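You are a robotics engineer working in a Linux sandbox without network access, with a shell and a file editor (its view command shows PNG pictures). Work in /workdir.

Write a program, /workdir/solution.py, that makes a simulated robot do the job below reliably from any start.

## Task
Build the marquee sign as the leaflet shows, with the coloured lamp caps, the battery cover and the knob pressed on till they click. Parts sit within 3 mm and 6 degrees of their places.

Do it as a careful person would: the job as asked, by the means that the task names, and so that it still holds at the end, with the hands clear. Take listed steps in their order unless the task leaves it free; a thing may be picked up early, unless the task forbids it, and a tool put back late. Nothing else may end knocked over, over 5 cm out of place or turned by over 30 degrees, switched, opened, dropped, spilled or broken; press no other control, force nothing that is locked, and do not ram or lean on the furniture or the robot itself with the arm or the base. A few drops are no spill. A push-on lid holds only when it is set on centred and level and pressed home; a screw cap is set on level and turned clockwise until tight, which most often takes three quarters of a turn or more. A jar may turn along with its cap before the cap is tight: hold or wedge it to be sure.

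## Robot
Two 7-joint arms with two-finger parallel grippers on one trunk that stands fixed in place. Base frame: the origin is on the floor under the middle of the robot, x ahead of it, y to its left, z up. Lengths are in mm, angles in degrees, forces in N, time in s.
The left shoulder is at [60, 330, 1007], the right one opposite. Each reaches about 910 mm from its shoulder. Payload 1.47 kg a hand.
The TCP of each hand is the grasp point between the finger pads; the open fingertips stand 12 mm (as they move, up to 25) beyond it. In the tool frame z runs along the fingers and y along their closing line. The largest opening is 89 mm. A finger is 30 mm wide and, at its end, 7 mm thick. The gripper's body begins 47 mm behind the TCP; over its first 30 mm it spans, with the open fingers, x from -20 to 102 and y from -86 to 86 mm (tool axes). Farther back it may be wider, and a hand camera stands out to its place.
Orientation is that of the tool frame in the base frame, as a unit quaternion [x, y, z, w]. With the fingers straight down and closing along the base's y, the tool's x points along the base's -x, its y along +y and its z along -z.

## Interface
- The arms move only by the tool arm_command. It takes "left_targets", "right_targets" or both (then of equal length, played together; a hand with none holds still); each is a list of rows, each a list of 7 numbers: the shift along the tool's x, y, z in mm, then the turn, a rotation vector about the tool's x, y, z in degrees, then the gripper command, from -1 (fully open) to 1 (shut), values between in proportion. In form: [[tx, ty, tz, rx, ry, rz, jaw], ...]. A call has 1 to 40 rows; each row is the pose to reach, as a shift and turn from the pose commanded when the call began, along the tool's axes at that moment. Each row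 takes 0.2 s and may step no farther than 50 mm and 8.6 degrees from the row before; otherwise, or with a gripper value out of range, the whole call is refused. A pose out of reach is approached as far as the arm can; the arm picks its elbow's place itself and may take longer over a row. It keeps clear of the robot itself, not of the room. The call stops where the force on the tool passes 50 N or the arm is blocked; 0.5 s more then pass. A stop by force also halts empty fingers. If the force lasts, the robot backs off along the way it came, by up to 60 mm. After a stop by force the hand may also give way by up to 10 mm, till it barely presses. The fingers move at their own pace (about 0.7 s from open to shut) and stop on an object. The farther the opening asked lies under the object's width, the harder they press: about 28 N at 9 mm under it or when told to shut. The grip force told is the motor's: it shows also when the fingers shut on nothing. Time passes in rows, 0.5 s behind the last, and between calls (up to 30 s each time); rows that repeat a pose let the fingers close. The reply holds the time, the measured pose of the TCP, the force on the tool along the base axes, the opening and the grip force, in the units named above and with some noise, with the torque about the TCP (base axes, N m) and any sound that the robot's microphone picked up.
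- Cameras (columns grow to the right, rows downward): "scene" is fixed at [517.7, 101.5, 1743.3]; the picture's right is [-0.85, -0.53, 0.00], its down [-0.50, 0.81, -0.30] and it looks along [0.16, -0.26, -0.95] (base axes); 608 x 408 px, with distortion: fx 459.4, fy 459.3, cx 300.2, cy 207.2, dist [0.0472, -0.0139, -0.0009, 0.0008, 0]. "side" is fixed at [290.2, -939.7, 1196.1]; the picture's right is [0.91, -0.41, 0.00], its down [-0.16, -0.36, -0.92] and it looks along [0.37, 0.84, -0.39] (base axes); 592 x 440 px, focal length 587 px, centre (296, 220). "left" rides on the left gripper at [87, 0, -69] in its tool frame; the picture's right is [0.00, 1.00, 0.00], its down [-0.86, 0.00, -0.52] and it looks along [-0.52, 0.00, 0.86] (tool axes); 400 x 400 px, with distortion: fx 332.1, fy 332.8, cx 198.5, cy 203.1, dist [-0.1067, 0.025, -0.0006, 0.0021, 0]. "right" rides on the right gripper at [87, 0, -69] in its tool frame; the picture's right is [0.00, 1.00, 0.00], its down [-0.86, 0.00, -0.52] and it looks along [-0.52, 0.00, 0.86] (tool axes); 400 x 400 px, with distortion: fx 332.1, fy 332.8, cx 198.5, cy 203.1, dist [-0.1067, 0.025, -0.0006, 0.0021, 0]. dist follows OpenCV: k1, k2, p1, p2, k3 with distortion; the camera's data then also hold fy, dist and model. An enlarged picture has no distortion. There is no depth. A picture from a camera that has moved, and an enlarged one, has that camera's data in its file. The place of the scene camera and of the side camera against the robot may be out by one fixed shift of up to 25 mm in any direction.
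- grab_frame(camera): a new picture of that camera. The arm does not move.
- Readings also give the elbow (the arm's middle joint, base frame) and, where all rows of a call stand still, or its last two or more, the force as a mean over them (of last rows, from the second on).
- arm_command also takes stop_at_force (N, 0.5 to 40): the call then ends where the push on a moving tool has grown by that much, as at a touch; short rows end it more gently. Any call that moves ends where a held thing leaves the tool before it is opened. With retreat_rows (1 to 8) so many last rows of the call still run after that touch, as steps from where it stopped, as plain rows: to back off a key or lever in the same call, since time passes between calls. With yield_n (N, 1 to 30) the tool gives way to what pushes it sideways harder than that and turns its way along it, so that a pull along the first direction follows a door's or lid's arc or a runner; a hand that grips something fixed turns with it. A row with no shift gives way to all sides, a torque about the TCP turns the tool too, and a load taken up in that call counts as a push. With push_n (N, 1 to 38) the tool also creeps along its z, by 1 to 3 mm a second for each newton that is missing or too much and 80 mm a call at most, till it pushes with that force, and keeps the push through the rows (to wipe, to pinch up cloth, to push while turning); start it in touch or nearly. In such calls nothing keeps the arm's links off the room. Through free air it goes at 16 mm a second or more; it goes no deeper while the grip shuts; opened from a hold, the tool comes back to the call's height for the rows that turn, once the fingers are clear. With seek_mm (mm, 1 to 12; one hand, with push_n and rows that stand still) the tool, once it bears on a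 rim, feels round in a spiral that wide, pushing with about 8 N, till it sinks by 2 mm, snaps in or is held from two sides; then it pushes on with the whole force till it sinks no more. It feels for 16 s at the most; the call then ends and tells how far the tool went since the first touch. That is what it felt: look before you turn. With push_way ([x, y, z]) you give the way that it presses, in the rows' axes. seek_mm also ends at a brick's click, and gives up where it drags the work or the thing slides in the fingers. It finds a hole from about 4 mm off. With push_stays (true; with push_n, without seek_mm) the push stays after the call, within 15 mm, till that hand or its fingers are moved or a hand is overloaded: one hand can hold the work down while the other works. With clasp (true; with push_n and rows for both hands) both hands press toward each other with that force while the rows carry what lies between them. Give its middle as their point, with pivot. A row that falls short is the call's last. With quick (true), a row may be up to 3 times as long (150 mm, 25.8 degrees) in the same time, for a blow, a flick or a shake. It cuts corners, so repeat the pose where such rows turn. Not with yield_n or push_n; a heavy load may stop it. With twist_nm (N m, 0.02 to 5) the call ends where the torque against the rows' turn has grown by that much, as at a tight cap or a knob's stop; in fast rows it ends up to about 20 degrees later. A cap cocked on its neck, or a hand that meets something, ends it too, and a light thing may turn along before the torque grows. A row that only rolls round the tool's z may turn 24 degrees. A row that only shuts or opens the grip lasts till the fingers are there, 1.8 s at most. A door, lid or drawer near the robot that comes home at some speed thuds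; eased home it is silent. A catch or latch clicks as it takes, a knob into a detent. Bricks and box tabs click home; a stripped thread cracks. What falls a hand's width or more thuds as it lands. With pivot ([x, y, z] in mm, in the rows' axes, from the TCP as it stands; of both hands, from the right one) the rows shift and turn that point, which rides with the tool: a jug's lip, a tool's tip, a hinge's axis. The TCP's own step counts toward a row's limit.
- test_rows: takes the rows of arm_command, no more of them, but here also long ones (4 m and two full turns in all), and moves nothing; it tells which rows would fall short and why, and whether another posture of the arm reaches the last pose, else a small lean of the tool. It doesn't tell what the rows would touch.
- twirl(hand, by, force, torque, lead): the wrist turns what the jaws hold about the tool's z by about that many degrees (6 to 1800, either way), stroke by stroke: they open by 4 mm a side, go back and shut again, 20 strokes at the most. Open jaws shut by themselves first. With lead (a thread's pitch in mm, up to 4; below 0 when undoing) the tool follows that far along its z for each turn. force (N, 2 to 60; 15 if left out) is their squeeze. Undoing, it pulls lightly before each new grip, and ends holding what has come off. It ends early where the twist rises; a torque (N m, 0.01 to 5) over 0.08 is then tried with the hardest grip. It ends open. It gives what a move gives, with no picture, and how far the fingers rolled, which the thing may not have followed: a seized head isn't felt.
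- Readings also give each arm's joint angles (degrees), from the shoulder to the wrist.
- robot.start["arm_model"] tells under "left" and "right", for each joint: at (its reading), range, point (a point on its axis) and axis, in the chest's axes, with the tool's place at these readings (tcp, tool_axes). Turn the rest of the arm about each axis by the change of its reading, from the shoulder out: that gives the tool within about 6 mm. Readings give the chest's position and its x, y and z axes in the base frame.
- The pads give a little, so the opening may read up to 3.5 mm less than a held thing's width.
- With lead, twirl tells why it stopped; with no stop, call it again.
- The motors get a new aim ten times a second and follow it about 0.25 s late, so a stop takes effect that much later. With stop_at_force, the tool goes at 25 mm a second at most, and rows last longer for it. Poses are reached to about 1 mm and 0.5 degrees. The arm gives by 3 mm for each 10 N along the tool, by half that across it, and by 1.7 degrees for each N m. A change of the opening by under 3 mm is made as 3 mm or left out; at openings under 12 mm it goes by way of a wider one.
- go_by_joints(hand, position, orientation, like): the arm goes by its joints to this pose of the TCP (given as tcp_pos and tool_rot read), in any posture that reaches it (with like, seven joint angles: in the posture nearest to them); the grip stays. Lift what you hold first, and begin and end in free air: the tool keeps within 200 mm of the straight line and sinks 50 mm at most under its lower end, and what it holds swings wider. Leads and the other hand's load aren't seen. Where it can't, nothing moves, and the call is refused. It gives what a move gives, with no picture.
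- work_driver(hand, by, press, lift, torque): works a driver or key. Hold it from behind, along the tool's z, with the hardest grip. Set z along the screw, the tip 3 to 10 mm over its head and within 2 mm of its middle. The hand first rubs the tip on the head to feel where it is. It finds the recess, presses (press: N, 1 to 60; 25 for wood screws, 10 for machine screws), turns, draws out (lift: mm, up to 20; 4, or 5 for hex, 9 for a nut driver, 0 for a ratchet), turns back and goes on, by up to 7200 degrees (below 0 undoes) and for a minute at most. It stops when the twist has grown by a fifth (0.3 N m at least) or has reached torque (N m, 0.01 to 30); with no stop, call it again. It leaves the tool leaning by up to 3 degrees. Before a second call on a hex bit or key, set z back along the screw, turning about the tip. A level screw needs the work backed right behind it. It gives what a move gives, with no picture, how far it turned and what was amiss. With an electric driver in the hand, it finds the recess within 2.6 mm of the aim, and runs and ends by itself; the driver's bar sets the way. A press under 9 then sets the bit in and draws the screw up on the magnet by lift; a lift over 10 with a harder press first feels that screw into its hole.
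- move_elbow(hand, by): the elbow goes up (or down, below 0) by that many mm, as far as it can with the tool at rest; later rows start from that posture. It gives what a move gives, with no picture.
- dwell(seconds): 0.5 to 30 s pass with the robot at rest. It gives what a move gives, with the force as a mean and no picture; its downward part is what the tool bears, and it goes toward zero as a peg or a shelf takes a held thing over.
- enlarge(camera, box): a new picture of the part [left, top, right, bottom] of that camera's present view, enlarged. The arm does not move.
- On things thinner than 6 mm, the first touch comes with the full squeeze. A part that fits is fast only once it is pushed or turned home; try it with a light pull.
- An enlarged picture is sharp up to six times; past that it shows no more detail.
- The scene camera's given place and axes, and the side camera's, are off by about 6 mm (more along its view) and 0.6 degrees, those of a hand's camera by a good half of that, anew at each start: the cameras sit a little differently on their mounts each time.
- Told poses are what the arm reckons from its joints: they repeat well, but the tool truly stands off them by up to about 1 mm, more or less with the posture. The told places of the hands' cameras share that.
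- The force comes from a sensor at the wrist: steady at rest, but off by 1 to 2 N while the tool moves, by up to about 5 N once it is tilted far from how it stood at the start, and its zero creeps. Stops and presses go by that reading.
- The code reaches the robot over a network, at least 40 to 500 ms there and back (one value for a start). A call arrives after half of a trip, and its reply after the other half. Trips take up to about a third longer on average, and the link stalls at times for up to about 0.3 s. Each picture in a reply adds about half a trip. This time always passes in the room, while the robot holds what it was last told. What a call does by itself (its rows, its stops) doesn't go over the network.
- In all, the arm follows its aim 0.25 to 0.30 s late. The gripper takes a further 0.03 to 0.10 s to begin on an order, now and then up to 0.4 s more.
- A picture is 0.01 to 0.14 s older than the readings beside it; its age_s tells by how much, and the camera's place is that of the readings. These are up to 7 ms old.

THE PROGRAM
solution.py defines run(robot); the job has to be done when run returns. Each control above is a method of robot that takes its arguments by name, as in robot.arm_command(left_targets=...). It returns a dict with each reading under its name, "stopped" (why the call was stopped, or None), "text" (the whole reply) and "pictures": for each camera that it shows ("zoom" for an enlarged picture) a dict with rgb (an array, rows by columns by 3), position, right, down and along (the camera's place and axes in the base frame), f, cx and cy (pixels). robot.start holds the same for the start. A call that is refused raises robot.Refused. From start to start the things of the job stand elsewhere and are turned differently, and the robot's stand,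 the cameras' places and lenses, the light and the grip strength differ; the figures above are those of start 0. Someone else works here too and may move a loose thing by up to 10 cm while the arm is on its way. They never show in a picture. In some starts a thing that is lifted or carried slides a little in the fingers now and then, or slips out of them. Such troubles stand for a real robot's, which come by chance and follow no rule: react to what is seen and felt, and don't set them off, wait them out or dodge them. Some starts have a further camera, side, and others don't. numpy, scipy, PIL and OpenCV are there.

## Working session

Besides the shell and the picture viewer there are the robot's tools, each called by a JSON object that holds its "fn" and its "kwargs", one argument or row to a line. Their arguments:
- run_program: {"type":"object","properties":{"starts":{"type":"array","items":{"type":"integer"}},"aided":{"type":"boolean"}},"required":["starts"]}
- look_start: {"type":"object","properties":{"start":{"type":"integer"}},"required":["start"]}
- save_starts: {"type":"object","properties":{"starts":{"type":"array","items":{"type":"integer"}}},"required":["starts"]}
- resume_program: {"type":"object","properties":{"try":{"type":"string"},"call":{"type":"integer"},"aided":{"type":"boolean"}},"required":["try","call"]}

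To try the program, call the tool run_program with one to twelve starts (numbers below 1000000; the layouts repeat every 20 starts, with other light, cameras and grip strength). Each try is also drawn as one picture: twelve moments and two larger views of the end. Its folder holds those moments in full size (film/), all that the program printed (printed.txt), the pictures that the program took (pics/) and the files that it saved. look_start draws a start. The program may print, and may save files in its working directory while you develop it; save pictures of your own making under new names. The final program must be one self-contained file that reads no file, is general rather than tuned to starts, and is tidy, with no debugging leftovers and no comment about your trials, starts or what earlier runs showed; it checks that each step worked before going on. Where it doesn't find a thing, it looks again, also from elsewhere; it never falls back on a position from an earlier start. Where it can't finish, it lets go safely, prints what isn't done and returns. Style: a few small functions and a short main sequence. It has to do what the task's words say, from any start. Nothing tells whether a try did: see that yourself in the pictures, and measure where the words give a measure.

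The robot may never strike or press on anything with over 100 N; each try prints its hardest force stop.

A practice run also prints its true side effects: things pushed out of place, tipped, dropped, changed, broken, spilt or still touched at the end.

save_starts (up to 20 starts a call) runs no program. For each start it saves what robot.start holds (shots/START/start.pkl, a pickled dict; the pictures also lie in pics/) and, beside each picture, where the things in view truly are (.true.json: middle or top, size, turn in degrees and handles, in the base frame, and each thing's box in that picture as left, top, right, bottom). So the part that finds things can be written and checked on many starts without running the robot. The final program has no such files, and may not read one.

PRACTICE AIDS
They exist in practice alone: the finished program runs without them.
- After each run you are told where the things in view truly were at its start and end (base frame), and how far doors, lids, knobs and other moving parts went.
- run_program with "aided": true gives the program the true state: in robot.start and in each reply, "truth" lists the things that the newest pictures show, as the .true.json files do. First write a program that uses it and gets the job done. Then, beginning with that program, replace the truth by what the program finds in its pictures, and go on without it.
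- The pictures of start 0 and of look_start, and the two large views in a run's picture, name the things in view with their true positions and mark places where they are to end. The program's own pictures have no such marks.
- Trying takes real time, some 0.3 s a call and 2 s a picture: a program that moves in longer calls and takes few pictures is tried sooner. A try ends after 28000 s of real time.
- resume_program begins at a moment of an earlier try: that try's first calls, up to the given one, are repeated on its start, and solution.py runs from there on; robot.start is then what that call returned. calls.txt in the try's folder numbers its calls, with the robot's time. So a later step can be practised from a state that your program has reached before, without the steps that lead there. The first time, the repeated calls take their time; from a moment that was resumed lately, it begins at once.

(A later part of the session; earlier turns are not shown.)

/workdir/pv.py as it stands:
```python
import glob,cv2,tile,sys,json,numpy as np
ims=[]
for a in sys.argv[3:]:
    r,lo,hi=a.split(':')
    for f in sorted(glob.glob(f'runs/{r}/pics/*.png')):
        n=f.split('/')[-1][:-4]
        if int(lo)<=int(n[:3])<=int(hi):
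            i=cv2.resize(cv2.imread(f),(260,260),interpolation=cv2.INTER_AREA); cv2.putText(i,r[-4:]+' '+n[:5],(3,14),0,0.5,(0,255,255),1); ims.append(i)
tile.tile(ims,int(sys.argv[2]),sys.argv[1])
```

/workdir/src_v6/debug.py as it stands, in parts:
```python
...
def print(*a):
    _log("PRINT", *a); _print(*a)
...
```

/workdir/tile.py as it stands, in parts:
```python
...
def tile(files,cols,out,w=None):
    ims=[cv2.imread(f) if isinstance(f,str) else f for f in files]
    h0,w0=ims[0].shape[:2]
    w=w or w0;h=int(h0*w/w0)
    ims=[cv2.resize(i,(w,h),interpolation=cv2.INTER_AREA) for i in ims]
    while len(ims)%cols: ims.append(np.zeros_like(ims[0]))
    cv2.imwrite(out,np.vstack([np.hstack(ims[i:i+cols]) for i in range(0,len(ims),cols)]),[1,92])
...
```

{"fn": "run_program", "kwargs": {
  "starts": [2003,4000,4101,4202,4306,4407,4508,4613,4714,4816,4923,5037]
}}

```text
start 2003: the program ran to its end; ended at 834 s after 603 calls; force stops 1, the hardest at 50 N; side effects: none; picture: runs/030_start2003/film.png
truly, at the start (base frame, mm): walnut back board middle [763.0, -180.0, 766.0], turned -90.0 degrees; letter b middle [795.0, 119.0, 752.0], turned -90.0 degrees; letter a middle [627.0, 120.0, 752.0], turned -90.0 degrees; letter r middle [795.0, -484.0, 752.0], turned -90.0 degrees; battery pack middle [660.0, -445.0, 753.0], turned -90.0 degrees; yellow lamp cap middle [571.0, 0.0, 756.0], turned -90.0 degrees; yellow lamp cap middle [571.0, -300.0, 756.0], turned -90.0 degrees; yellow lamp cap middle [627.0, -210.0, 756.0], turned -90.0 degrees; yellow lamp cap middle [571.0, -120.0, 756.0], turned -90.0 degrees; yellow lamp cap middle [627.0, -30.0, 756.0], turned -90.0 degrees; green lamp cap middle [627.0, -330.0, 756.0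], turned -90.0 degrees; green lamp cap middle [571.0, -240.0, 756.0], turned -90.0 degrees; green lamp cap middle [627.0, -150.0, 756.0], turned -90.0 degrees; green lamp cap middle [571.0, -60.0, 756.0], turned -90.0 degrees; blue lamp cap middle [571.0, -360.0, 756.0], turned -90.0 degrees; blue lamp cap middle [627.0, -270.0, 756.0], turned -90.0 degrees
truly, at the end (base frame, mm): walnut back board middle [763.0, -180.0, 766.0], turned -90.0 degrees; letter b middle [764.0, -27.0, 772.0], turned -90.0 degrees; letter a middle [763.0, -131.0, 772.0], turned -90.0 degrees; letter r middle [764.0, -240.0, 772.0], turned -90.0 degrees; battery pack middle [796.0, -343.0, 773.0], turned -90.0 degrees; yellow lamp cap middle [763.0, 6.0, 793.0], turned -84.0 degrees; yellow lamp cap middle [736.0, -60.0, 793.0], turned -75.0 degrees; yellow lamp cap middle [791.0, -56.0, 793.0], turned -81.0 degrees; yellow lamp cap middle [710.0, 6.0, 793.0], turned -80.0 degrees; yellow lamp cap middle [816.0, 6.0, 793.0], turned -84.0 degrees; green lamp cap middle [710.0, -167.0, 793.0], turned -63.0 degrees; green lamp cap middle [710.0, -96.0, 793.0], turned -62.0 degrees; green lamp cap middle [813.0, -131.0, 793.0], turned -97.0 degrees; green lamp cap middle [739.0, -131.0, 793.0], turned -101.0 degrees; blue lamp cap middle [710.0, -267.0, 793.0], turned -89.0 degrees; blue lamp cap middle [816.0, -204.0, 793.0], turned -94.0 degrees
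The sign is built.

start 4000: the program ran to its end; ended at 1088 s after 582 calls; force stops 0; side effects: none; picture: runs/030_start4000/film.png
truly, at the start (base frame, mm): walnut back board middle [763.0, -180.0, 766.0], turned -90.0 degrees; letter b middle [795.0, 119.0, 752.0], turned -90.0 degrees; letter a middle [627.0, 120.0, 752.0], turned -90.0 degrees; letter r middle [795.0, -484.0, 752.0], turned -90.0 degrees; battery pack middle [660.0, -445.0, 753.0], turned -90.0 degrees; yellow lamp cap middle [571.0, 0.0, 756.0], turned -90.0 degrees; yellow lamp cap middle [571.0, -300.0, 756.0], turned -90.0 degrees; yellow lamp cap middle [627.0, -210.0, 756.0], turned -90.0 degrees; yellow lamp cap middle [571.0, -120.0, 756.0], turned -90.0 degrees; yellow lamp cap middle [627.0, -30.0, 756.0], turned -90.0 degrees; green lamp cap middle [627.0, -330.0, 756.0], turned -90.0 degrees; green lamp cap middle [571.0, -240.0, 756.0], turned -90.0 degrees; green lamp cap middle [627.0, -150.0, 756.0], turned -90.0 degrees; green lamp cap middle [571.0, -60.0, 756.0], turned -90.0 degrees; blue lamp cap middle [571.0, -360.0, 756.0], turned -90.0 degrees; blue lamp cap middle [627.0, -270.0, 756.0], turned -90.0 degrees
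truly, at the end (base frame, mm): walnut back board middle [763.0, -181.0, 766.0], turned -90.0 degrees; letter b middle [764.0, -29.0, 772.0], turned -90.0 degrees; letter a middle [764.0, -132.0, 772.0], turned -90.0 degrees; letter r middle [764.0, -241.0, 772.0], turned -90.0 degrees; battery pack middle [795.0, -343.0, 773.0], turned -90.0 degrees; yellow lamp cap middle [763.0, 5.0, 793.0], turned -80.0 degrees; yellow lamp cap middle [735.0, -60.0, 793.0], turned -69.0 degrees; yellow lamp cap middle [710.0, 5.0, 793.0], turned -77.0 degrees; yellow lamp cap middle [791.0, -56.0, 793.0], turned -81.0 degrees; yellow lamp cap middle [816.0, 5.0, 793.0], turned -89.0 degrees; green lamp cap middle [710.0, -167.0, 793.0], turned -76.0 degrees; green lamp cap middle [710.0, -96.0, 793.0], turned -70.0 degrees; green lamp cap middle [813.0, -132.0, 793.0], turned -97.0 degrees; green lamp cap middle [739.0, -132.0, 793.0], turned -103.0 degrees; blue lamp cap middle [710.0, -268.0, 793.0], turned -87.0 degrees; blue lamp cap middle [816.0, -205.0, 793.0], turned -89.0 degrees
The sign is built.

start 4101: the program ran to its end; ended at 873 s after 594 calls; force stops 0; side effects: none; picture: runs/030_start4101/film.png
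truly, at the start (base frame, mm): walnut back board middle [763.0, -180.0, 766.0], turned -90.0 degrees; letter b middle [795.0, 119.0, 752.0], turned -90.0 degrees; letter a middle [627.0, 120.0, 752.0], turned -90.0 degrees; letter r middle [795.0, -484.0, 752.0], turned -90.0 degrees; battery pack middle [660.0, -445.0, 753.0], turned -90.0 degrees; yellow lamp cap middle [571.0, 0.0, 756.0], turned -90.0 degrees; yellow lamp cap middle [571.0, -300.0, 756.0], turned -90.0 degrees; yellow lamp cap middle [627.0, -210.0, 756.0], turned -90.0 degrees; yellow lamp cap middle [571.0, -120.0, 756.0], turned -90.0 degrees; yellow lamp cap middle [627.0, -30.0, 756.0], turned -90.0 degrees; green lamp cap middle [627.0, -330.0, 756.0], turned -90.0 degrees; green lamp cap middle [571.0, -240.0, 756.0], turned -90.0 degrees; green lamp cap middle [627.0, -150.0, 756.0], turned -90.0 degrees; green lamp cap middle [571.0, -60.0, 756.0], turned -90.0 degrees; blue lamp cap middle [571.0, -360.0, 756.0], turned -90.0 degrees; blue lamp cap middle [627.0, -270.0, 756.0], turned -90.0 degrees
truly, at the end (base frame, mm): walnut back board middle [763.0, -181.0, 766.0], turned -90.0 degrees; letter b middle [763.0, -29.0, 772.0], turned -90.0 degrees; letter a middle [763.0, -133.0, 772.0], turned -89.0 degrees; letter r middle [763.0, -242.0, 772.0], turned -90.0 degrees; battery pack middle [796.0, -343.0, 773.0], turned -90.0 degrees; yellow lamp cap middle [763.0, 5.0, 793.0], turned -87.0 degrees; yellow lamp cap middle [735.0, -61.0, 793.0], turned -75.0 degrees; yellow lamp cap middle [791.0, -57.0, 793.0], turned -77.0 degrees; yellow lamp cap middle [710.0, 4.0, 793.0], turned -82.0 degrees; yellow lamp cap middle [816.0, 5.0, 793.0], turned -86.0 degrees; green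 lamp cap middle [710.0, -168.0, 793.0], turned -67.0 degrees; green lamp cap middle [710.0, -97.0, 793.0], turned -60.0 degrees; green lamp cap middle [813.0, -132.0, 793.0], turned -98.0 degrees; green lamp cap middle [739.0, -132.0, 793.0], turned -106.0 degrees; blue lamp cap middle [711.0, -269.0, 793.0], turned -82.0 degrees; blue lamp cap middle [817.0, -205.0, 793.0], turned -95.0 degrees
The sign is built.

start 4202: the program ran to its end; ended at 823 s after 577 calls; force stops 0; side effects: none; picture: runs/030_start4202/film.png
truly, at the start (base frame, mm): walnut back board middle [763.0, -180.0, 766.0], turned -90.0 degrees; letter b middle [795.0, 119.0, 752.0], turned -90.0 degrees; letter a middle [627.0, 120.0, 752.0], turned -90.0 degrees; letter r middle [795.0, -484.0, 752.0], turned -90.0 degrees; battery pack middle [660.0, -445.0, 753.0], turned -90.0 degrees; yellow lamp cap middle [571.0, 0.0, 756.0], turned -90.0 degrees; yellow lamp cap middle [571.0, -300.0, 756.0], turned -90.0 degrees; yellow lamp cap middle [627.0, -210.0, 756.0], turned -90.0 degrees; yellow lamp cap middle [571.0, -120.0, 756.0], turned -90.0 degrees; yellow lamp cap middle [627.0, -30.0, 756.0], turned -90.0 degrees; green lamp cap middle [627.0, -330.0, 756.0], turned -90.0 degrees; green lamp cap middle [571.0, -240.0, 756.0], turned -90.0 degrees; green lamp cap middle [627.0, -150.0, 756.0], turned -90.0 degrees; green lamp cap middle [571.0, -60.0, 756.0], turned -90.0 degrees; blue lamp cap middle [571.0, -360.0, 756.0], turned -90.0 degrees; blue lamp cap middle [627.0, -270.0, 756.0], turned -90.0 degrees
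truly, at the end (base frame, mm): walnut back board middle [763.0, -180.0, 766.0], turned -90.0 degrees; letter b middle [763.0, -27.0, 772.0], turned -90.0 degrees; letter a middle [764.0, -131.0, 772.0], turned -90.0 degrees; letter r middle [764.0, -241.0, 772.0], turned -90.0 degrees; battery pack middle [795.0, -342.0, 773.0], turned -90.0 degrees; yellow lamp cap middle [763.0, 6.0, 793.0], turned -85.0 degrees; yellow lamp cap middle [735.0, -60.0, 793.0], turned -71.0 degrees; yellow lamp cap middle [791.0, -56.0, 793.0], turned -76.0 degrees; yellow lamp cap middle [710.0, 6.0, 793.0], turned -78.0 degrees; yellow lamp cap middle [816.0, 6.0, 793.0], turned -79.0 degrees; green lamp cap middle [710.0, -167.0, 793.0], turned -67.0 degrees; green lamp cap middle [710.0, -96.0, 793.0], turned -69.0 degrees; green lamp cap middle [813.0, -131.0, 793.0], turned -91.0 degrees; green lamp cap middle [739.0, -131.0, 793.0], turned -101.0 degrees; blue lamp cap middle [710.0, -267.0, 793.0], turned -87.0 degrees; blue lamp cap middle [816.0, -204.0, 793.0], turned -89.0 degrees
The sign is built.

start 4306: the program ran to its end; ended at 1001 s after 593 calls; force stops 0; side effects: none; picture: runs/030_start4306/film.png
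truly, at the start (base frame, mm): walnut back board middle [763.0, -180.0, 766.0], turned -90.0 degrees; letter b middle [795.0, 119.0, 752.0], turned -90.0 degrees; letter a middle [627.0, 120.0, 752.0], turned -90.0 degrees; letter r middle [795.0, -484.0, 752.0], turned -90.0 degrees; battery pack middle [660.0, -445.0, 753.0], turned -90.0 degrees; yellow lamp cap middle [571.0, 0.0, 756.0], turned -90.0 degrees; yellow lamp cap middle [571.0, -300.0, 756.0], turned -90.0 degrees; yellow lamp cap middle [627.0, -210.0, 756.0], turned -90.0 degrees; yellow lamp cap middle [571.0, -120.0, 756.0], turned -90.0 degrees; yellow lamp cap middle [627.0, -30.0, 756.0], turned -90.0 degrees; green lamp cap middle [627.0, -330.0, 756.0], turned -90.0 degrees; green lamp cap middle [571.0, -240.0, 756.0], turned -90.0 degrees; green lamp cap middle [627.0, -150.0, 756.0], turned -90.0 degrees; green lamp cap middle [571.0, -60.0, 756.0], turned -90.0 degrees; blue lamp cap middle [571.0, -360.0, 756.0], turned -90.0 degrees; blue lamp cap middle [627.0, -270.0, 756.0], turned -90.0 degrees
truly, at the end (base frame, mm): walnut back board middle [764.0, -180.0, 766.0], turned -90.0 degrees; letter b middle [764.0, -27.0, 772.0], turned -90.0 degrees; letter a middle [764.0, -131.0, 772.0], turned -90.0 degrees; letter r middle [764.0, -240.0, 772.0], turned -90.0 degrees; battery pack middle [796.0, -342.0, 773.0], turned -90.0 degrees; yellow lamp cap middle [763.0, 6.0, 793.0], turned -82.0 degrees; yellow lamp cap middle [736.0, -60.0, 793.0], turned -68.0 degrees; yellow lamp cap middle [791.0, -56.0, 793.0], turned -80.0 degrees; yellow lamp cap middle [710.0, 6.0, 793.0], turned -76.0 degrees; yellow lamp cap middle [816.0, 6.0, 793.0], turned -86.0 degrees; green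 lamp cap middle [711.0, -167.0, 793.0], turned -60.0 degrees; green lamp cap middle [711.0, -96.0, 793.0], turned -66.0 degrees; green lamp cap middle [814.0, -131.0, 793.0], turned -90.0 degrees; green lamp cap middle [740.0, -131.0, 793.0], turned -109.0 degrees; blue lamp cap middle [711.0, -268.0, 793.0], turned -89.0 degrees; blue lamp cap middle [817.0, -204.0, 793.0], turned -93.0 degrees
The sign is built.

start 4407: the program ran to its end; ended at 955 s after 569 calls; force stops 0; side effects: none; picture: runs/030_start4407/film.png
truly, at the start (base frame, mm): walnut back board middle [763.0, -180.0, 766.0], turned -90.0 degrees; letter b middle [795.0, 119.0, 752.0], turned -90.0 degrees; letter a middle [627.0, 120.0, 752.0], turned -90.0 degrees; letter r middle [795.0, -484.0, 752.0], turned -90.0 degrees; battery pack middle [660.0, -445.0, 753.0], turned -90.0 degrees; yellow lamp cap middle [571.0, 0.0, 756.0], turned -90.0 degrees; yellow lamp cap middle [571.0, -300.0, 756.0], turned -90.0 degrees; yellow lamp cap middle [627.0, -210.0, 756.0], turned -90.0 degrees; yellow lamp cap middle [571.0, -120.0, 756.0], turned -90.0 degrees; yellow lamp cap middle [627.0, -30.0, 756.0], turned -90.0 degrees; green lamp cap middle [627.0, -330.0, 756.0], turned -90.0 degrees; green lamp cap middle [571.0, -240.0, 756.0], turned -90.0 degrees; green lamp cap middle [627.0, -150.0, 756.0], turned -90.0 degrees; green lamp cap middle [571.0, -60.0, 756.0], turned -90.0 degrees; blue lamp cap middle [571.0, -360.0, 756.0], turned -90.0 degrees; blue lamp cap middle [627.0, -270.0, 756.0], turned -90.0 degrees
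truly, at the end (base frame, mm): walnut back board middle [763.0, -180.0, 766.0], turned -90.0 degrees; letter b middle [763.0, -27.0, 772.0], turned -90.0 degrees; letter a middle [763.0, -130.0, 772.0], turned -90.0 degrees; letter r middle [763.0, -239.0, 772.0], turned -90.0 degrees; battery pack middle [795.0, -342.0, 773.0], turned -90.0 degrees; yellow lamp cap middle [763.0, 6.0, 793.0], turned -86.0 degrees; yellow lamp cap middle [735.0, -59.0, 793.0], turned -73.0 degrees; yellow lamp cap middle [791.0, -55.0, 793.0], turned -82.0 degrees; yellow lamp cap middle [710.0, 6.0, 793.0], turned -72.0 degrees; yellow lamp cap middle [816.0, 6.0, 793.0], turned -87.0 degrees; green lamp cap middle [710.0, -166.0, 793.0], turned -66.0 degrees; green lamp cap middle [710.0, -96.0, 793.0], turned -63.0 degrees; green lamp cap middle [813.0, -131.0, 793.0], turned -99.0 degrees; green lamp cap middle [739.0, -131.0, 793.0], turned -102.0 degrees; blue lamp cap middle [710.0, -267.0, 793.0], turned -88.0 degrees; blue lamp cap middle [816.0, -204.0, 793.0], turned -87.0 degrees
The sign is built.

start 4508: the program ran to its end; ended at 871 s after 604 calls; force stops 0; side effects: none; picture: runs/030_start4508/film.png
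truly, at the start (base frame, mm): walnut back board middle [763.0, -180.0, 766.0], turned -90.0 degrees; letter b middle [795.0, 119.0, 752.0], turned -90.0 degrees; letter a middle [627.0, 120.0, 752.0], turned -90.0 degrees; letter r middle [795.0, -484.0, 752.0], turned -90.0 degrees; battery pack middle [660.0, -445.0, 753.0], turned -90.0 degrees; yellow lamp cap middle [571.0, 0.0, 756.0], turned -90.0 degrees; yellow lamp cap middle [571.0, -300.0, 756.0], turned -90.0 degrees; yellow lamp cap middle [627.0, -210.0, 756.0], turned -90.0 degrees; yellow lamp cap middle [571.0, -120.0, 756.0], turned -90.0 degrees; yellow lamp cap middle [627.0, -30.0, 756.0], turned -90.0 degrees; green lamp cap middle [627.0, -330.0, 756.0], turned -90.0 degrees; green lamp cap middle [571.0, -240.0, 756.0], turned -90.0 degrees; green lamp cap middle [627.0, -150.0, 756.0], turned -90.0 degrees; green lamp cap middle [571.0, -60.0, 756.0], turned -90.0 degrees; blue lamp cap middle [571.0, -360.0, 756.0], turned -90.0 degrees; blue lamp cap middle [627.0, -270.0, 756.0], turned -90.0 degrees
truly, at the end (base frame, mm): walnut back board middle [763.0, -180.0, 766.0], turned -90.0 degrees; letter b middle [764.0, -28.0, 772.0], turned -90.0 degrees; letter a middle [764.0, -132.0, 772.0], turned -90.0 degrees; letter r middle [764.0, -241.0, 772.0], turned -90.0 degrees; battery pack middle [795.0, -343.0, 773.0], turned -90.0 degrees; yellow lamp cap middle [763.0, 6.0, 793.0], turned -102.0 degrees; yellow lamp cap middle [736.0, -60.0, 793.0], turned -75.0 degrees; yellow lamp cap middle [791.0, -56.0, 793.0], turned -75.0 degrees; yellow lamp cap middle [710.0, 6.0, 793.0], turned -82.0 degrees; yellow lamp cap middle [816.0, 5.0, 793.0], turned -82.0 degrees; green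 lamp cap middle [710.0, -167.0, 793.0], turned -62.0 degrees; green lamp cap middle [710.0, -96.0, 793.0], turned -66.0 degrees; green lamp cap middle [813.0, -132.0, 793.0], turned -92.0 degrees; green lamp cap middle [739.0, -131.0, 793.0], turned -103.0 degrees; blue lamp cap middle [710.0, -268.0, 793.0], turned -88.0 degrees; blue lamp cap middle [816.0, -205.0, 793.0], turned -94.0 degrees
The sign is built.

start 4613: the program ran to its end; ended at 990 s after 558 calls; force stops 1, the hardest at 50 N; side effects: none; picture: runs/030_start4613/film.png
truly, at the start (base frame, mm): walnut back board middle [763.0, -180.0, 766.0], turned -90.0 degrees; letter b middle [795.0, 119.0, 752.0], turned -90.0 degrees; letter a middle [627.0, 120.0, 752.0], turned -90.0 degrees; letter r middle [795.0, -484.0, 752.0], turned -90.0 degrees; battery pack middle [660.0, -445.0, 753.0], turned -90.0 degrees; yellow lamp cap middle [571.0, 0.0, 756.0], turned -90.0 degrees; yellow lamp cap middle [571.0, -300.0, 756.0], turned -90.0 degrees; yellow lamp cap middle [627.0, -210.0, 756.0], turned -90.0 degrees; yellow lamp cap middle [571.0, -120.0, 756.0], turned -90.0 degrees; yellow lamp cap middle [627.0, -30.0, 756.0], turned -90.0 degrees; green lamp cap middle [627.0, -330.0, 756.0], turned -90.0 degrees; green lamp cap middle [571.0, -240.0, 756.0], turned -90.0 degrees; green lamp cap middle [627.0, -150.0, 756.0], turned -90.0 degrees; green lamp cap middle [571.0, -60.0, 756.0], turned -90.0 degrees; blue lamp cap middle [571.0, -360.0, 756.0], turned -90.0 degrees; blue lamp cap middle [627.0, -270.0, 756.0], turned -90.0 degrees
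truly, at the end (base frame, mm): walnut back board middle [763.0, -181.0, 766.0], turned -90.0 degrees; letter b middle [763.0, -29.0, 772.0], turned -90.0 degrees; letter a middle [763.0, -132.0, 772.0], turned -90.0 degrees; letter r middle [763.0, -240.0, 772.0], turned -90.0 degrees; battery pack middle [795.0, -343.0, 773.0], turned -90.0 degrees; yellow lamp cap middle [762.0, 5.0, 793.0], turned -100.0 degrees; yellow lamp cap middle [735.0, -60.0, 793.0], turned -68.0 degrees; yellow lamp cap middle [790.0, -56.0, 793.0], turned -76.0 degrees; yellow lamp cap middle [709.0, 5.0, 793.0], turned -78.0 degrees; yellow lamp cap middle [815.0, 6.0, 793.0], turned -85.0 degrees; green lamp cap middle [710.0, -167.0, 793.0], turned -69.0 degrees; green lamp cap middle [710.0, -96.0, 793.0], turned -63.0 degrees; green lamp cap middle [813.0, -131.0, 793.0], turned -93.0 degrees; green lamp cap middle [739.0, -132.0, 793.0], turned -108.0 degrees; blue lamp cap middle [710.0, -268.0, 793.0], turned -85.0 degrees; blue lamp cap middle [816.0, -204.0, 793.0], turned -87.0 degrees
The sign is built.

start 4714: the program ran to its end; ended at 805 s after 557 calls; force stops 0; side effects: none; picture: runs/030_start4714/film.png
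truly, at the start (base frame, mm): walnut back board middle [763.0, -180.0, 766.0], turned -90.0 degrees; letter b middle [795.0, 119.0, 752.0], turned -90.0 degrees; letter a middle [627.0, 120.0, 752.0], turned -90.0 degrees; letter r middle [795.0, -484.0, 752.0], turned -90.0 degrees; battery pack middle [660.0, -445.0, 753.0], turned -90.0 degrees; yellow lamp cap middle [571.0, 0.0, 756.0], turned -90.0 degrees; yellow lamp cap middle [571.0, -300.0, 756.0], turned -90.0 degrees; yellow lamp cap middle [627.0, -210.0, 756.0], turned -90.0 degrees; yellow lamp cap middle [571.0, -120.0, 756.0], turned -90.0 degrees; yellow lamp cap middle [627.0, -30.0, 756.0], turned -90.0 degrees; green lamp cap middle [627.0, -330.0, 756.0], turned -90.0 degrees; green lamp cap middle [571.0, -240.0, 756.0], turned -90.0 degrees; green lamp cap middle [627.0, -150.0, 756.0], turned -90.0 degrees; green lamp cap middle [571.0, -60.0, 756.0], turned -90.0 degrees; blue lamp cap middle [571.0, -360.0, 756.0], turned -90.0 degrees; blue lamp cap middle [627.0, -270.0, 756.0], turned -90.0 degrees
truly, at the end (base frame, mm): walnut back board middle [763.0, -180.0, 766.0], turned -90.0 degrees; letter b middle [764.0, -27.0, 772.0], turned -90.0 degrees; letter a middle [764.0, -131.0, 772.0], turned -90.0 degrees; letter r middle [764.0, -241.0, 772.0], turned -90.0 degrees; battery pack middle [795.0, -342.0, 773.0], turned -90.0 degrees; yellow lamp cap middle [763.0, 6.0, 793.0], turned -81.0 degrees; yellow lamp cap middle [735.0, -60.0, 793.0], turned -71.0 degrees; yellow lamp cap middle [791.0, -56.0, 793.0], turned -77.0 degrees; yellow lamp cap middle [710.0, 6.0, 793.0], turned -78.0 degrees; yellow lamp cap middle [816.0, 6.0, 793.0], turned -86.0 degrees; green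 lamp cap middle [710.0, -167.0, 793.0], turned -61.0 degrees; green lamp cap middle [710.0, -96.0, 793.0], turned -67.0 degrees; green lamp cap middle [813.0, -131.0, 793.0], turned -99.0 degrees; green lamp cap middle [739.0, -131.0, 793.0], turned -101.0 degrees; blue lamp cap middle [710.0, -267.0, 793.0], turned -82.0 degrees; blue lamp cap middle [816.0, -204.0, 793.0], turned -97.0 degrees
The sign is built.

start 4816: the program ran to its end; ended at 884 s after 565 calls; force stops 0; side effects: none; picture: runs/030_start4816/film.png
truly, at the start (base frame, mm): walnut back board middle [763.0, -180.0, 766.0], turned -90.0 degrees; letter b middle [795.0, 119.0, 752.0], turned -90.0 degrees; letter a middle [627.0, 120.0, 752.0], turned -90.0 degrees; letter r middle [795.0, -484.0, 752.0], turned -90.0 degrees; battery pack middle [660.0, -445.0, 753.0], turned -90.0 degrees; yellow lamp cap middle [571.0, 0.0, 756.0], turned -90.0 degrees; yellow lamp cap middle [571.0, -300.0, 756.0], turned -90.0 degrees; yellow lamp cap middle [627.0, -210.0, 756.0], turned -90.0 degrees; yellow lamp cap middle [571.0, -120.0, 756.0], turned -90.0 degrees; yellow lamp cap middle [627.0, -30.0, 756.0], turned -90.0 degrees; green lamp cap middle [627.0, -330.0, 756.0], turned -90.0 degrees; green lamp cap middle [571.0, -240.0, 756.0], turned -90.0 degrees; green lamp cap middle [627.0, -150.0, 756.0], turned -90.0 degrees; green lamp cap middle [571.0, -60.0, 756.0], turned -90.0 degrees; blue lamp cap middle [571.0, -360.0, 756.0], turned -90.0 degrees; blue lamp cap middle [627.0, -270.0, 756.0], turned -90.0 degrees
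truly, at the end (base frame, mm): walnut back board middle [763.0, -180.0, 766.0], turned -90.0 degrees; letter b middle [764.0, -27.0, 772.0], turned -90.0 degrees; letter a middle [764.0, -131.0, 772.0], turned -90.0 degrees; letter r middle [764.0, -240.0, 772.0], turned -90.0 degrees; battery pack middle [796.0, -342.0, 773.0], turned -90.0 degrees; yellow lamp cap middle [763.0, 6.0, 793.0], turned -85.0 degrees; yellow lamp cap middle [736.0, -60.0, 793.0], turned -73.0 degrees; yellow lamp cap middle [791.0, -56.0, 793.0], turned -82.0 degrees; yellow lamp cap middle [710.0, 6.0, 793.0], turned -75.0 degrees; yellow lamp cap middle [816.0, 6.0, 793.0], turned -82.0 degrees; green lamp cap middle [710.0, -166.0, 793.0], turned -64.0 degrees; green lamp cap middle [710.0, -96.0, 793.0], turned -65.0 degrees; green lamp cap middle [813.0, -131.0, 793.0], turned -93.0 degrees; green lamp cap middle [739.0, -131.0, 793.0], turned -102.0 degrees; blue lamp cap middle [710.0, -267.0, 793.0], turned -85.0 degrees; blue lamp cap middle [816.0, -204.0, 793.0], turned -96.0 degrees
The sign is built.

start 4923: the program ran to its end; ended at 1058 s after 622 calls; force stops 0; side effects: none; picture: runs/030_start4923/film.png
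truly, at the start (base frame, mm): walnut back board middle [763.0, -180.0, 766.0], turned -90.0 degrees; letter b middle [795.0, 119.0, 752.0], turned -90.0 degrees; letter a middle [627.0, 120.0, 752.0], turned -90.0 degrees; letter r middle [795.0, -484.0, 752.0], turned -90.0 degrees; battery pack middle [660.0, -445.0, 753.0], turned -90.0 degrees; yellow lamp cap middle [571.0, 0.0, 756.0], turned -90.0 degrees; yellow lamp cap middle [571.0, -300.0, 756.0], turned -90.0 degrees; yellow lamp cap middle [627.0, -210.0, 756.0], turned -90.0 degrees; yellow lamp cap middle [571.0, -120.0, 756.0], turned -90.0 degrees; yellow lamp cap middle [627.0, -30.0, 756.0], turned -90.0 degrees; green lamp cap middle [627.0, -330.0, 756.0], turned -90.0 degrees; green lamp cap middle [571.0, -240.0, 756.0], turned -90.0 degrees; green lamp cap middle [627.0, -150.0, 756.0], turned -90.0 degrees; green lamp cap middle [571.0, -60.0, 756.0], turned -90.0 degrees; blue lamp cap middle [571.0, -360.0, 756.0], turned -90.0 degrees; blue lamp cap middle [627.0, -270.0, 756.0], turned -90.0 degrees
truly, at the end (base frame, mm): walnut back board middle [756.0, -181.0, 766.0], turned -92.0 degrees; letter b middle [761.0, -29.0, 772.0], turned -92.0 degrees; letter a middle [758.0, -132.0, 772.0], turned -92.0 degrees; letter r middle [754.0, -241.0, 772.0], turned -92.0 degrees; battery pack middle [782.0, -344.0, 773.0], turned -92.0 degrees; yellow lamp cap middle [762.0, 5.0, 793.0], turned -88.0 degrees; yellow lamp cap middle [732.0, -59.0, 793.0], turned -75.0 degrees; yellow lamp cap middle [788.0, -57.0, 793.0], turned -87.0 degrees; yellow lamp cap middle [709.0, 7.0, 793.0], turned -75.0 degrees; yellow lamp cap middle [815.0, 3.0, 793.0], turned -86.0 degrees; green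 lamp cap middle [703.0, -165.0, 793.0], turned -67.0 degrees; green lamp cap middle [706.0, -95.0, 793.0], turned -67.0 degrees; green lamp cap middle [807.0, -133.0, 793.0], turned -100.0 degrees; green lamp cap middle [734.0, -131.0, 793.0], turned -102.0 degrees; blue lamp cap middle [700.0, -266.0, 793.0], turned -83.0 degrees; blue lamp cap middle [808.0, -206.0, 793.0], turned -95.0 degrees
The sign is built.

start 5037: the program ran to its end; ended at 1004 s after 583 calls; force stops 0; side effects: none; picture: runs/030_start5037/film.png
truly, at the start (base frame, mm): walnut back board middle [763.0, -180.0, 766.0], turned -90.0 degrees; letter b middle [795.0, 120.0, 752.0], turned -90.0 degrees; letter a middle [627.0, 120.0, 752.0], turned -90.0 degrees; letter r middle [795.0, -483.0, 752.0], turned -90.0 degrees; battery pack middle [660.0, -445.0, 753.0], turned -90.0 degrees; yellow lamp cap middle [571.0, 0.0, 756.0], turned -90.0 degrees; yellow lamp cap middle [571.0, -300.0, 756.0], turned -90.0 degrees; yellow lamp cap middle [627.0, -210.0, 756.0], turned -90.0 degrees; yellow lamp cap middle [571.0, -120.0, 756.0], turned -90.0 degrees; yellow lamp cap middle [627.0, -30.0, 756.0], turned -90.0 degrees; green lamp cap middle [627.0, -330.0, 756.0], turned -90.0 degrees; green lamp cap middle [571.0, -240.0, 756.0], turned -90.0 degrees; green lamp cap middle [627.0, -150.0, 756.0], turned -90.0 degrees; green lamp cap middle [571.0, -60.0, 756.0], turned -90.0 degrees; blue lamp cap middle [571.0, -360.0, 756.0], turned -90.0 degrees; blue lamp cap middle [627.0, -270.0, 756.0], turned -90.0 degrees
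truly, at the end (base frame, mm): walnut back board middle [764.0, -181.0, 766.0], turned -90.0 degrees; letter b middle [764.0, -28.0, 772.0], turned -90.0 degrees; letter a middle [764.0, -131.0, 772.0], turned -90.0 degrees; letter r middle [764.0, -241.0, 772.0], turned -90.0 degrees; battery pack middle [796.0, -342.0, 773.0], turned -90.0 degrees; yellow lamp cap middle [763.0, 5.0, 793.0], turned -86.0 degrees; yellow lamp cap middle [736.0, -60.0, 793.0], turned -67.0 degrees; yellow lamp cap middle [791.0, -56.0, 793.0], turned -75.0 degrees; yellow lamp cap middle [710.0, 5.0, 793.0], turned -77.0 degrees; yellow lamp cap middle [816.0, 6.0, 793.0], turned -87.0 degrees; green lamp cap middle [711.0, -167.0, 793.0], turned -65.0 degrees; green lamp cap middle [711.0, -96.0, 793.0], turned -73.0 degrees; green lamp cap middle [814.0, -131.0, 793.0], turned -97.0 degrees; green lamp cap middle [740.0, -132.0, 793.0], turned -102.0 degrees; blue lamp cap middle [711.0, -268.0, 793.0], turned -82.0 degrees; blue lamp cap middle [817.0, -204.0, 793.0], turned -93.0 degrees
The sign is built.
```

```bash
cd /workdir && cat > seq.py <<'E'
import glob,cv2,tile,sys
ims=[]
for r in sorted(glob.glob(f'runs/{sys.argv[1]}_*')):
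    fs=sorted(glob.glob(r+'/pics/*.png'))
    i=cv2.imread(fs[-2])[40:300]; cv2.putText(i,r[-4:],(5,20),0,0.7,(0,255,255),2); ims.append(i)
    names=[f.split('/')[-1][:-4] for f in fs if '/000_' not in f]
    out='';last=0
    for n in names:
        k=int(n[:3]); c=n[4]
        if k-last>11: out+=f' [{k}]' if k-last<25 else f' +{k-last}[{k}]'
        out+=c; last=k
    print(r[-4:],out)
tile.tile(ims,4,'v/ends.jpg')
E
python3 seq.py 030
```

```text
2003 rrrrrrr [38]lllllrrrr [82]rrllllll [130]llll [160]zzll [191]zzll [222]zzll [252]zzll [281]zzll [308]zzrr [342]zzrr [371]zzrr [399]zzrr [428]zzrr [461]zzrr [489]zzrr [516]zzrr [543]zzrr [572]zzrr [604]rzzrrzzrr [651]rr
4000 rrrrrrrlllllrrrr [85]rrll [115]llll [140]zzll [173]zzll [204]zzllzzll [248]zzll [277]zzll [307]zzrr [337]zzrr [366]zzrr [394]zzrr [422]zzrr [451]zzrr [480]zzrr [514]zzrr [541]rrrzzrr [576]zzrr [607]zzrr [635]rr
4101 rrrrrrrlllllrrrrrrrr [90]rrll +27[133]llll [158]zzll [190]zzll [223]zzll [258]zzll [290]zzll [322]zzrr [353]zzrr [386]zzrr [414]zzrr [441]zzrr [471]zzrr [502]zzrr [533]zzrr [558]zzrr [584]zzrr [611]zzrr [643]rr
4202 rrrrrrr [40]lllllrrrrrrrr [103]rrll [131]llll [162]zzll [191]zzll [221]zzll [252]zzll [280]zzll [310]zzrr [341]zzrr [369]zzrr [399]zzrr [428]zzrr [457]zzrr [485]zzrr [512]zzrr [540]zzrrzzrr [596]zzrr [626]rr
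4306 rrrrrrrlllllrrrr [85]rrll [118]llll [145]zzll [176]zzll [205]zzll [238]zzll [271]zzll [302]zzrr [335]zzrr [366]zzrr [395]zzrr [430]zzrr [460]zzrr [487]zzrr [515]zzrr [546]zzrr [581]zzrr [610]rzzrr [646]rr
4407 rrrrrrrlllllrrrr [81]rrll [114]llll [141]zzll [172]zzll [203]zzll [232]zzll [260]zzll [294]zzrr [325]zzrr [353]zzrr [383]zzrr [418]zzrr [445]zzrr [475]zzrr [501]zzrr [532]zzrr [561]zzrr [592]rzzrr [621]rr
4508 rrrrrrr [38]lllllrrrr [84]rrll [118]llll [147]zzll +26[185]zzllzzll [230]zzll [264]zzll [292]zzll [323]zzrr [360]zzrr [387]zzrr [414]zzrr [447]zzrr [481]zzrr [508]zzrr [536]zzrr [563]zzrr [589]zzrr [619]rzzrr [653]rr
4613 r [17]rrrrrr [45]lllllrrrr [87]rrll [118]llll [143]zzll [174]zzll [206]zzll [238]zzll [270]zzll [302]zzrr [332]zzrr [361]zzrr [389]zzrr [417]zzrr [446]zzrr [473]zzrr [501]zzrr [529]zzrr [552]zzrr [583]zzrr [611]rr
4714 rrrrrrrlllllrrrr [81]rrll [110]llll [139]zzll [171]zzll [202]zzll [230]zzll [260]zzll [291]zzrr [323]zzrr [350]zzrr [378]zzrr [405]zzrr [434]zzrr [463]zzrr [491]zzrr [521]zzrr [544]zzrr [572]rzzrr [606]rr
4816 rrrrrrrlllllrrrr [88]rrll [117]llll [146]zzll [176]zzll [205]zzll [241]zzll [271]zzll [302]zzrr [332]zzrr [360]zzrr [389]zzrr [418]zzrr [447]zzrr [476]zzrr [503]zzrr [531]zzrrzzrr [585]zzrr [616]rr
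4923 rrrrrrr [40]lllllrrrr [83]rrll [112]llll [138]zzll [172]zzll [205]zzll [241]zzll [272]zzll [303]zzrr [334]zzrr [366]zzrr [394]zzrr [422]zzrr [449]zzrr [477]zzrr [503]zzrr [530]zzrr [556]rzzrr [593]rr [613]zzrr [644]rzzrr [676]rr
5037 rrrrrrrlllllrrrr [81]rrllllll [122]llllllll [162]zzll [194]zzll [223]zzll [253]zzll [282]zzll [310]zzrr [345]zzrr [374]zzrr [410]zzrr [436]zzrr [463]zzrr [492]zzrr [518]zzrr [545]zzrr [572]zzrr [600]zzrr [635]rr
```

View /workdir/v/ends.jpg

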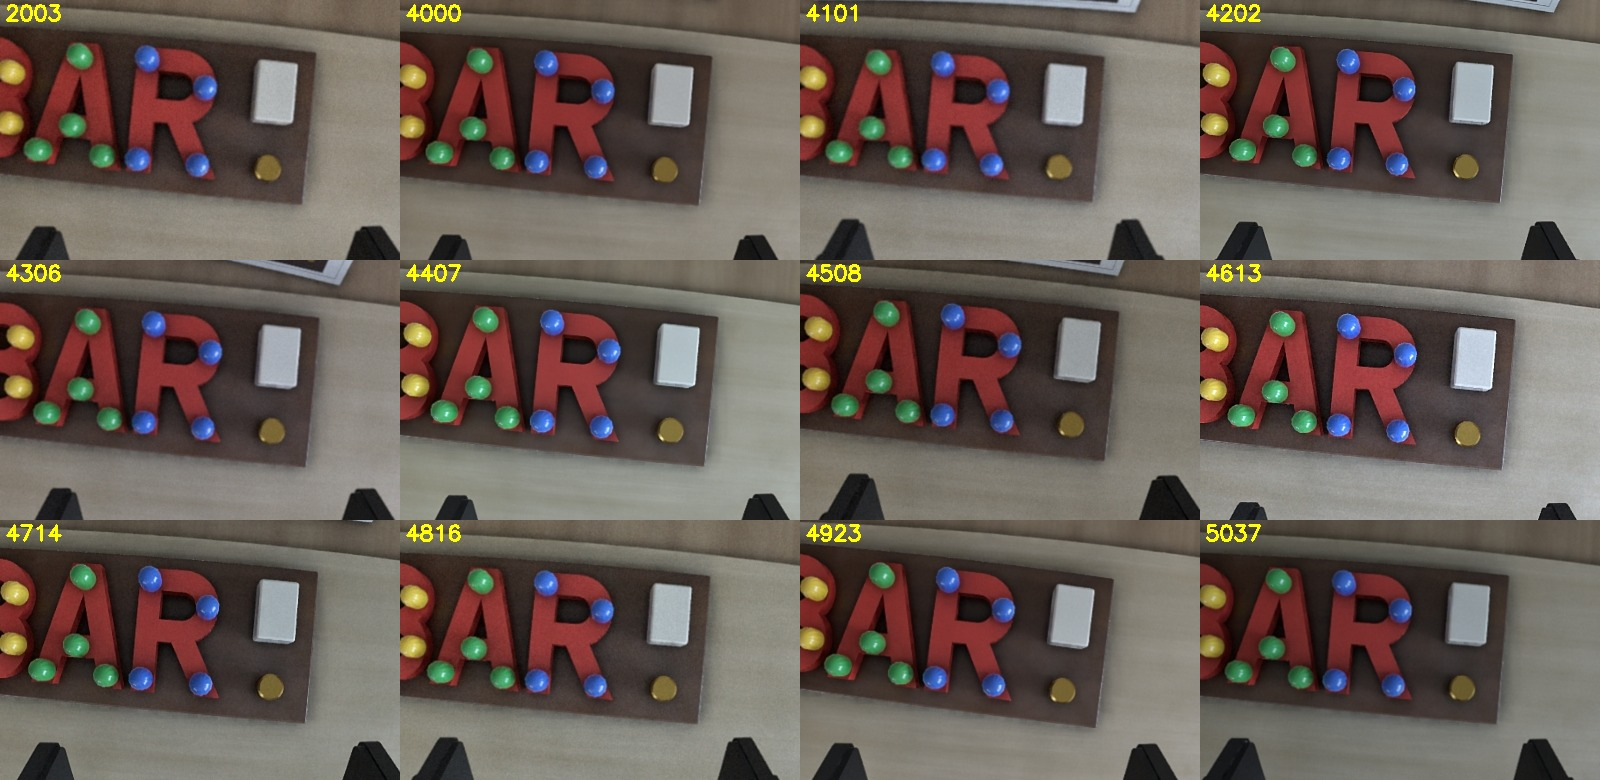

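```bash
cd /workdir && python3 pv.py v/a.jpg 6 030_start4923:556:655; python3 - <<'E'
import glob,json,numpy as np
for st,lo,hi in ((2003,604,640),(4000,204,235),(4101,50,80),(4202,50,90),(4202,540,580),(4508,185,215),(4816,531,570),(5037,81,155)):
    print(st,' '.join(f.split('/')[-1][:5] for f in sorted(glob.glob(f'runs/030_start{st}/pics/*.png')) if lo<=int(f.split('/')[-1][:3])<=hi))
E
for s in 4613 4714 2003; do sed -n 1,18p runs/030_start$s/calls.txt | awk '{printf "%s:%s:%s ",$1,$2,substr($4,1,4)}'; echo; tail -22 runs/030_start$s/calls.txt | awk '{printf "%s:%s:%s ",$1,$2,substr($4,1,4)}'; echo; done; sed -n 505,575p runs/030_start4923/calls.txt | awk '{printf "%s:%s:%s ",$1,$2,substr($4,1,4)}'
```

```text
2003 604_r 606_z 608_z 611_r 617_r 619_z 622_z 625_r 631_r
4000 204_z 206_z 209_l 213_l 215_z 217_z 220_l 227_l
4101 050_r 052_r 056_r 060_r 062_r 065_r 069_r 076_r
4202 050_l 054_r 056_r 060_r 069_r 071_r 074_r 078_r 085_r
4202 540_z 542_z 545_r 552_r 563_z 565_z 568_r 574_r
4508 185_z 187_z 191_l 194_l 196_z 198_z 202_l 208_l
4816 531_z 533_z 537_r 543_r 554_z 556_z 559_r 566_r
5037 081_r 083_r 090_l 093_l 096_l 098_l 102_l 109_l 122_l 124_l 127_l 135_l 138_l 140_l 143_l 150_l
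1:3.2:go_b 2:6.6:go_b 3:9.6:arm_ 4:10.0:grab 5:13.0:arm_ 6:14.9:arm_ 7:16.2:arm_ 8:17.6:arm_ 9:18.9:arm_ 10:24.1:arm_ 11:25.8:arm_ 12:28.0:arm_ 13:28.4:grab 14:30.9:arm_ 15:31.3:grab 16:33.9:arm_ 17:34.3:grab 18:36.9:arm_ 
537:954.2:arm_ 538:956.3:arm_ 539:956.7:grab 540:958.9:arm_ 541:960.3:arm_ 542:963.1:arm_ 543:964.7:arm_ 544:966.3:arm_ 545:968.0:arm_ 546:969.4:arm_ 547:971.5:arm_ 548:973.0:arm_ 549:974.5:arm_ 550:976.0:arm_ 551:977.5:arm_ 552:979.3:arm_ 553:980.9:arm_ 554:983.4:arm_ 555:983.9:grab 556:986.5:arm_ 557:987.0:grab 558:989.4:go_b 
1:3.1:go_b 2:6.2:go_b 3:8.8:arm_ 4:8.9:grab 5:11.6:arm_ 6:13.2:arm_ 7:14.3:arm_ 8:19.7:arm_ 9:21.2:arm_ 10:23.0:arm_ 11:23.1:grab 12:25.3:arm_ 13:25.4:grab 14:27.5:arm_ 15:27.6:grab 16:29.7:arm_ 17:29.8:grab 18:32.6:arm_ 
536:775.1:arm_ 537:776.2:arm_ 538:777.2:arm_ 539:778.8:arm_ 540:782.2:arm_ 541:783.1:arm_ 542:784.8:arm_ 543:786.1:arm_ 544:787.4:arm_ 545:788.8:arm_ 546:789.9:arm_ 547:791.7:arm_ 548:793.0:arm_ 549:794.2:arm_ 550:795.5:arm_ 551:796.5:arm_ 552:797.8:arm_ 553:799.9:arm_ 554:800.0:grab 555:802.1:arm_ 556:802.2:grab 557:804.8:go_b 
1:3.2:go_b 2:6.5:go_b 3:9.1:arm_ 4:9.2:grab 5:11.7:arm_ 6:13.3:arm_ 7:14.3:arm_ 8:19.7:arm_ 9:21.1:arm_ 10:22.8:arm_ 11:22.9:grab 12:24.9:arm_ 13:25.0:grab 14:27.2:arm_ 15:27.3:grab 16:29.4:arm_ 17:29.4:grab 18:32.1:arm_ 
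582:805.4:arm_ 583:806.4:arm_ 584:807.8:arm_ 585:811.2:arm_ 586:811.9:arm_ 587:813.6:arm_ 588:814.7:arm_ 589:815.9:arm_ 590:817.3:arm_ 591:818.3:arm_ 592:820.1:arm_ 593:821.3:arm_ 594:822.5:arm_ 595:823.7:arm_ 596:825.1:arm_ 597:826.0:arm_ 598:827.2:arm_ 599:829.2:arm_ 600:829.3:grab 601:831.4:arm_ 602:831.5:grab 603:834.0:go_b 
505:857.0:enla 506:859.0:arm_ 507:859.3:enla 508:861.9:arm_ 509:865.0:arm_ 510:865.3:grab 511:866.8:arm_ 512:868.8:arm_ 513:870.3:arm_ 514:872.2:arm_ 515:875.4:arm_ 516:875.7:grab 517:877.8:arm_ 518:879.1:arm_ 519:880.3:arm_ 520:881.6:arm_ 521:882.8:arm_ 522:884.6:arm_ 523:888.3:arm_ 524:889.4:arm_ 525:890.9:arm_ 526:894.6:arm_ 527:895.6:arm_ 528:897.1:arm_ 529:900.8:arm_ 530:901.9:arm_ 531:903.5:arm_ 532:907.2:arm_ 533:908.2:arm_ 534:909.7:arm_ 535:913.4:arm_ 536:914.4:arm_ 537:916.1:arm_ 538:919.0:arm_ 539:919.3:grab 540:922.6:arm_ 541:922.9:grab 542:925.0:arm_ 543:926.3:arm_ 544:928.1:arm_ 545:931.8:arm_ 546:932.8:arm_ 547:934.3:arm_ 548:937.9:arm_ 549:939.0:arm_ 550:940.9:arm_ 551:942.4:arm_ 552:943.9:arm_ 553:945.4:arm_ 554:946.6:arm_ 555:949.6:arm_ 556:951.0:arm_ 557:953.3:arm_ 558:953.6:enla 559:955.8:arm_ 560:956.1:enla 561:958.9:arm_ 562:961.6:arm_ 563:961.9:grab 564:963.3:arm_ 565:965.8:arm_ 566:967.2:arm_ 567:969.1:arm_ 568:971.5:arm_ 569:971.9:grab 570:974.0:arm_ 571:975.2:arm_ 572:976.5:arm_ 573:979.3:arm_ 574:983.0:arm_ 575:984.1:arm_ 
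```

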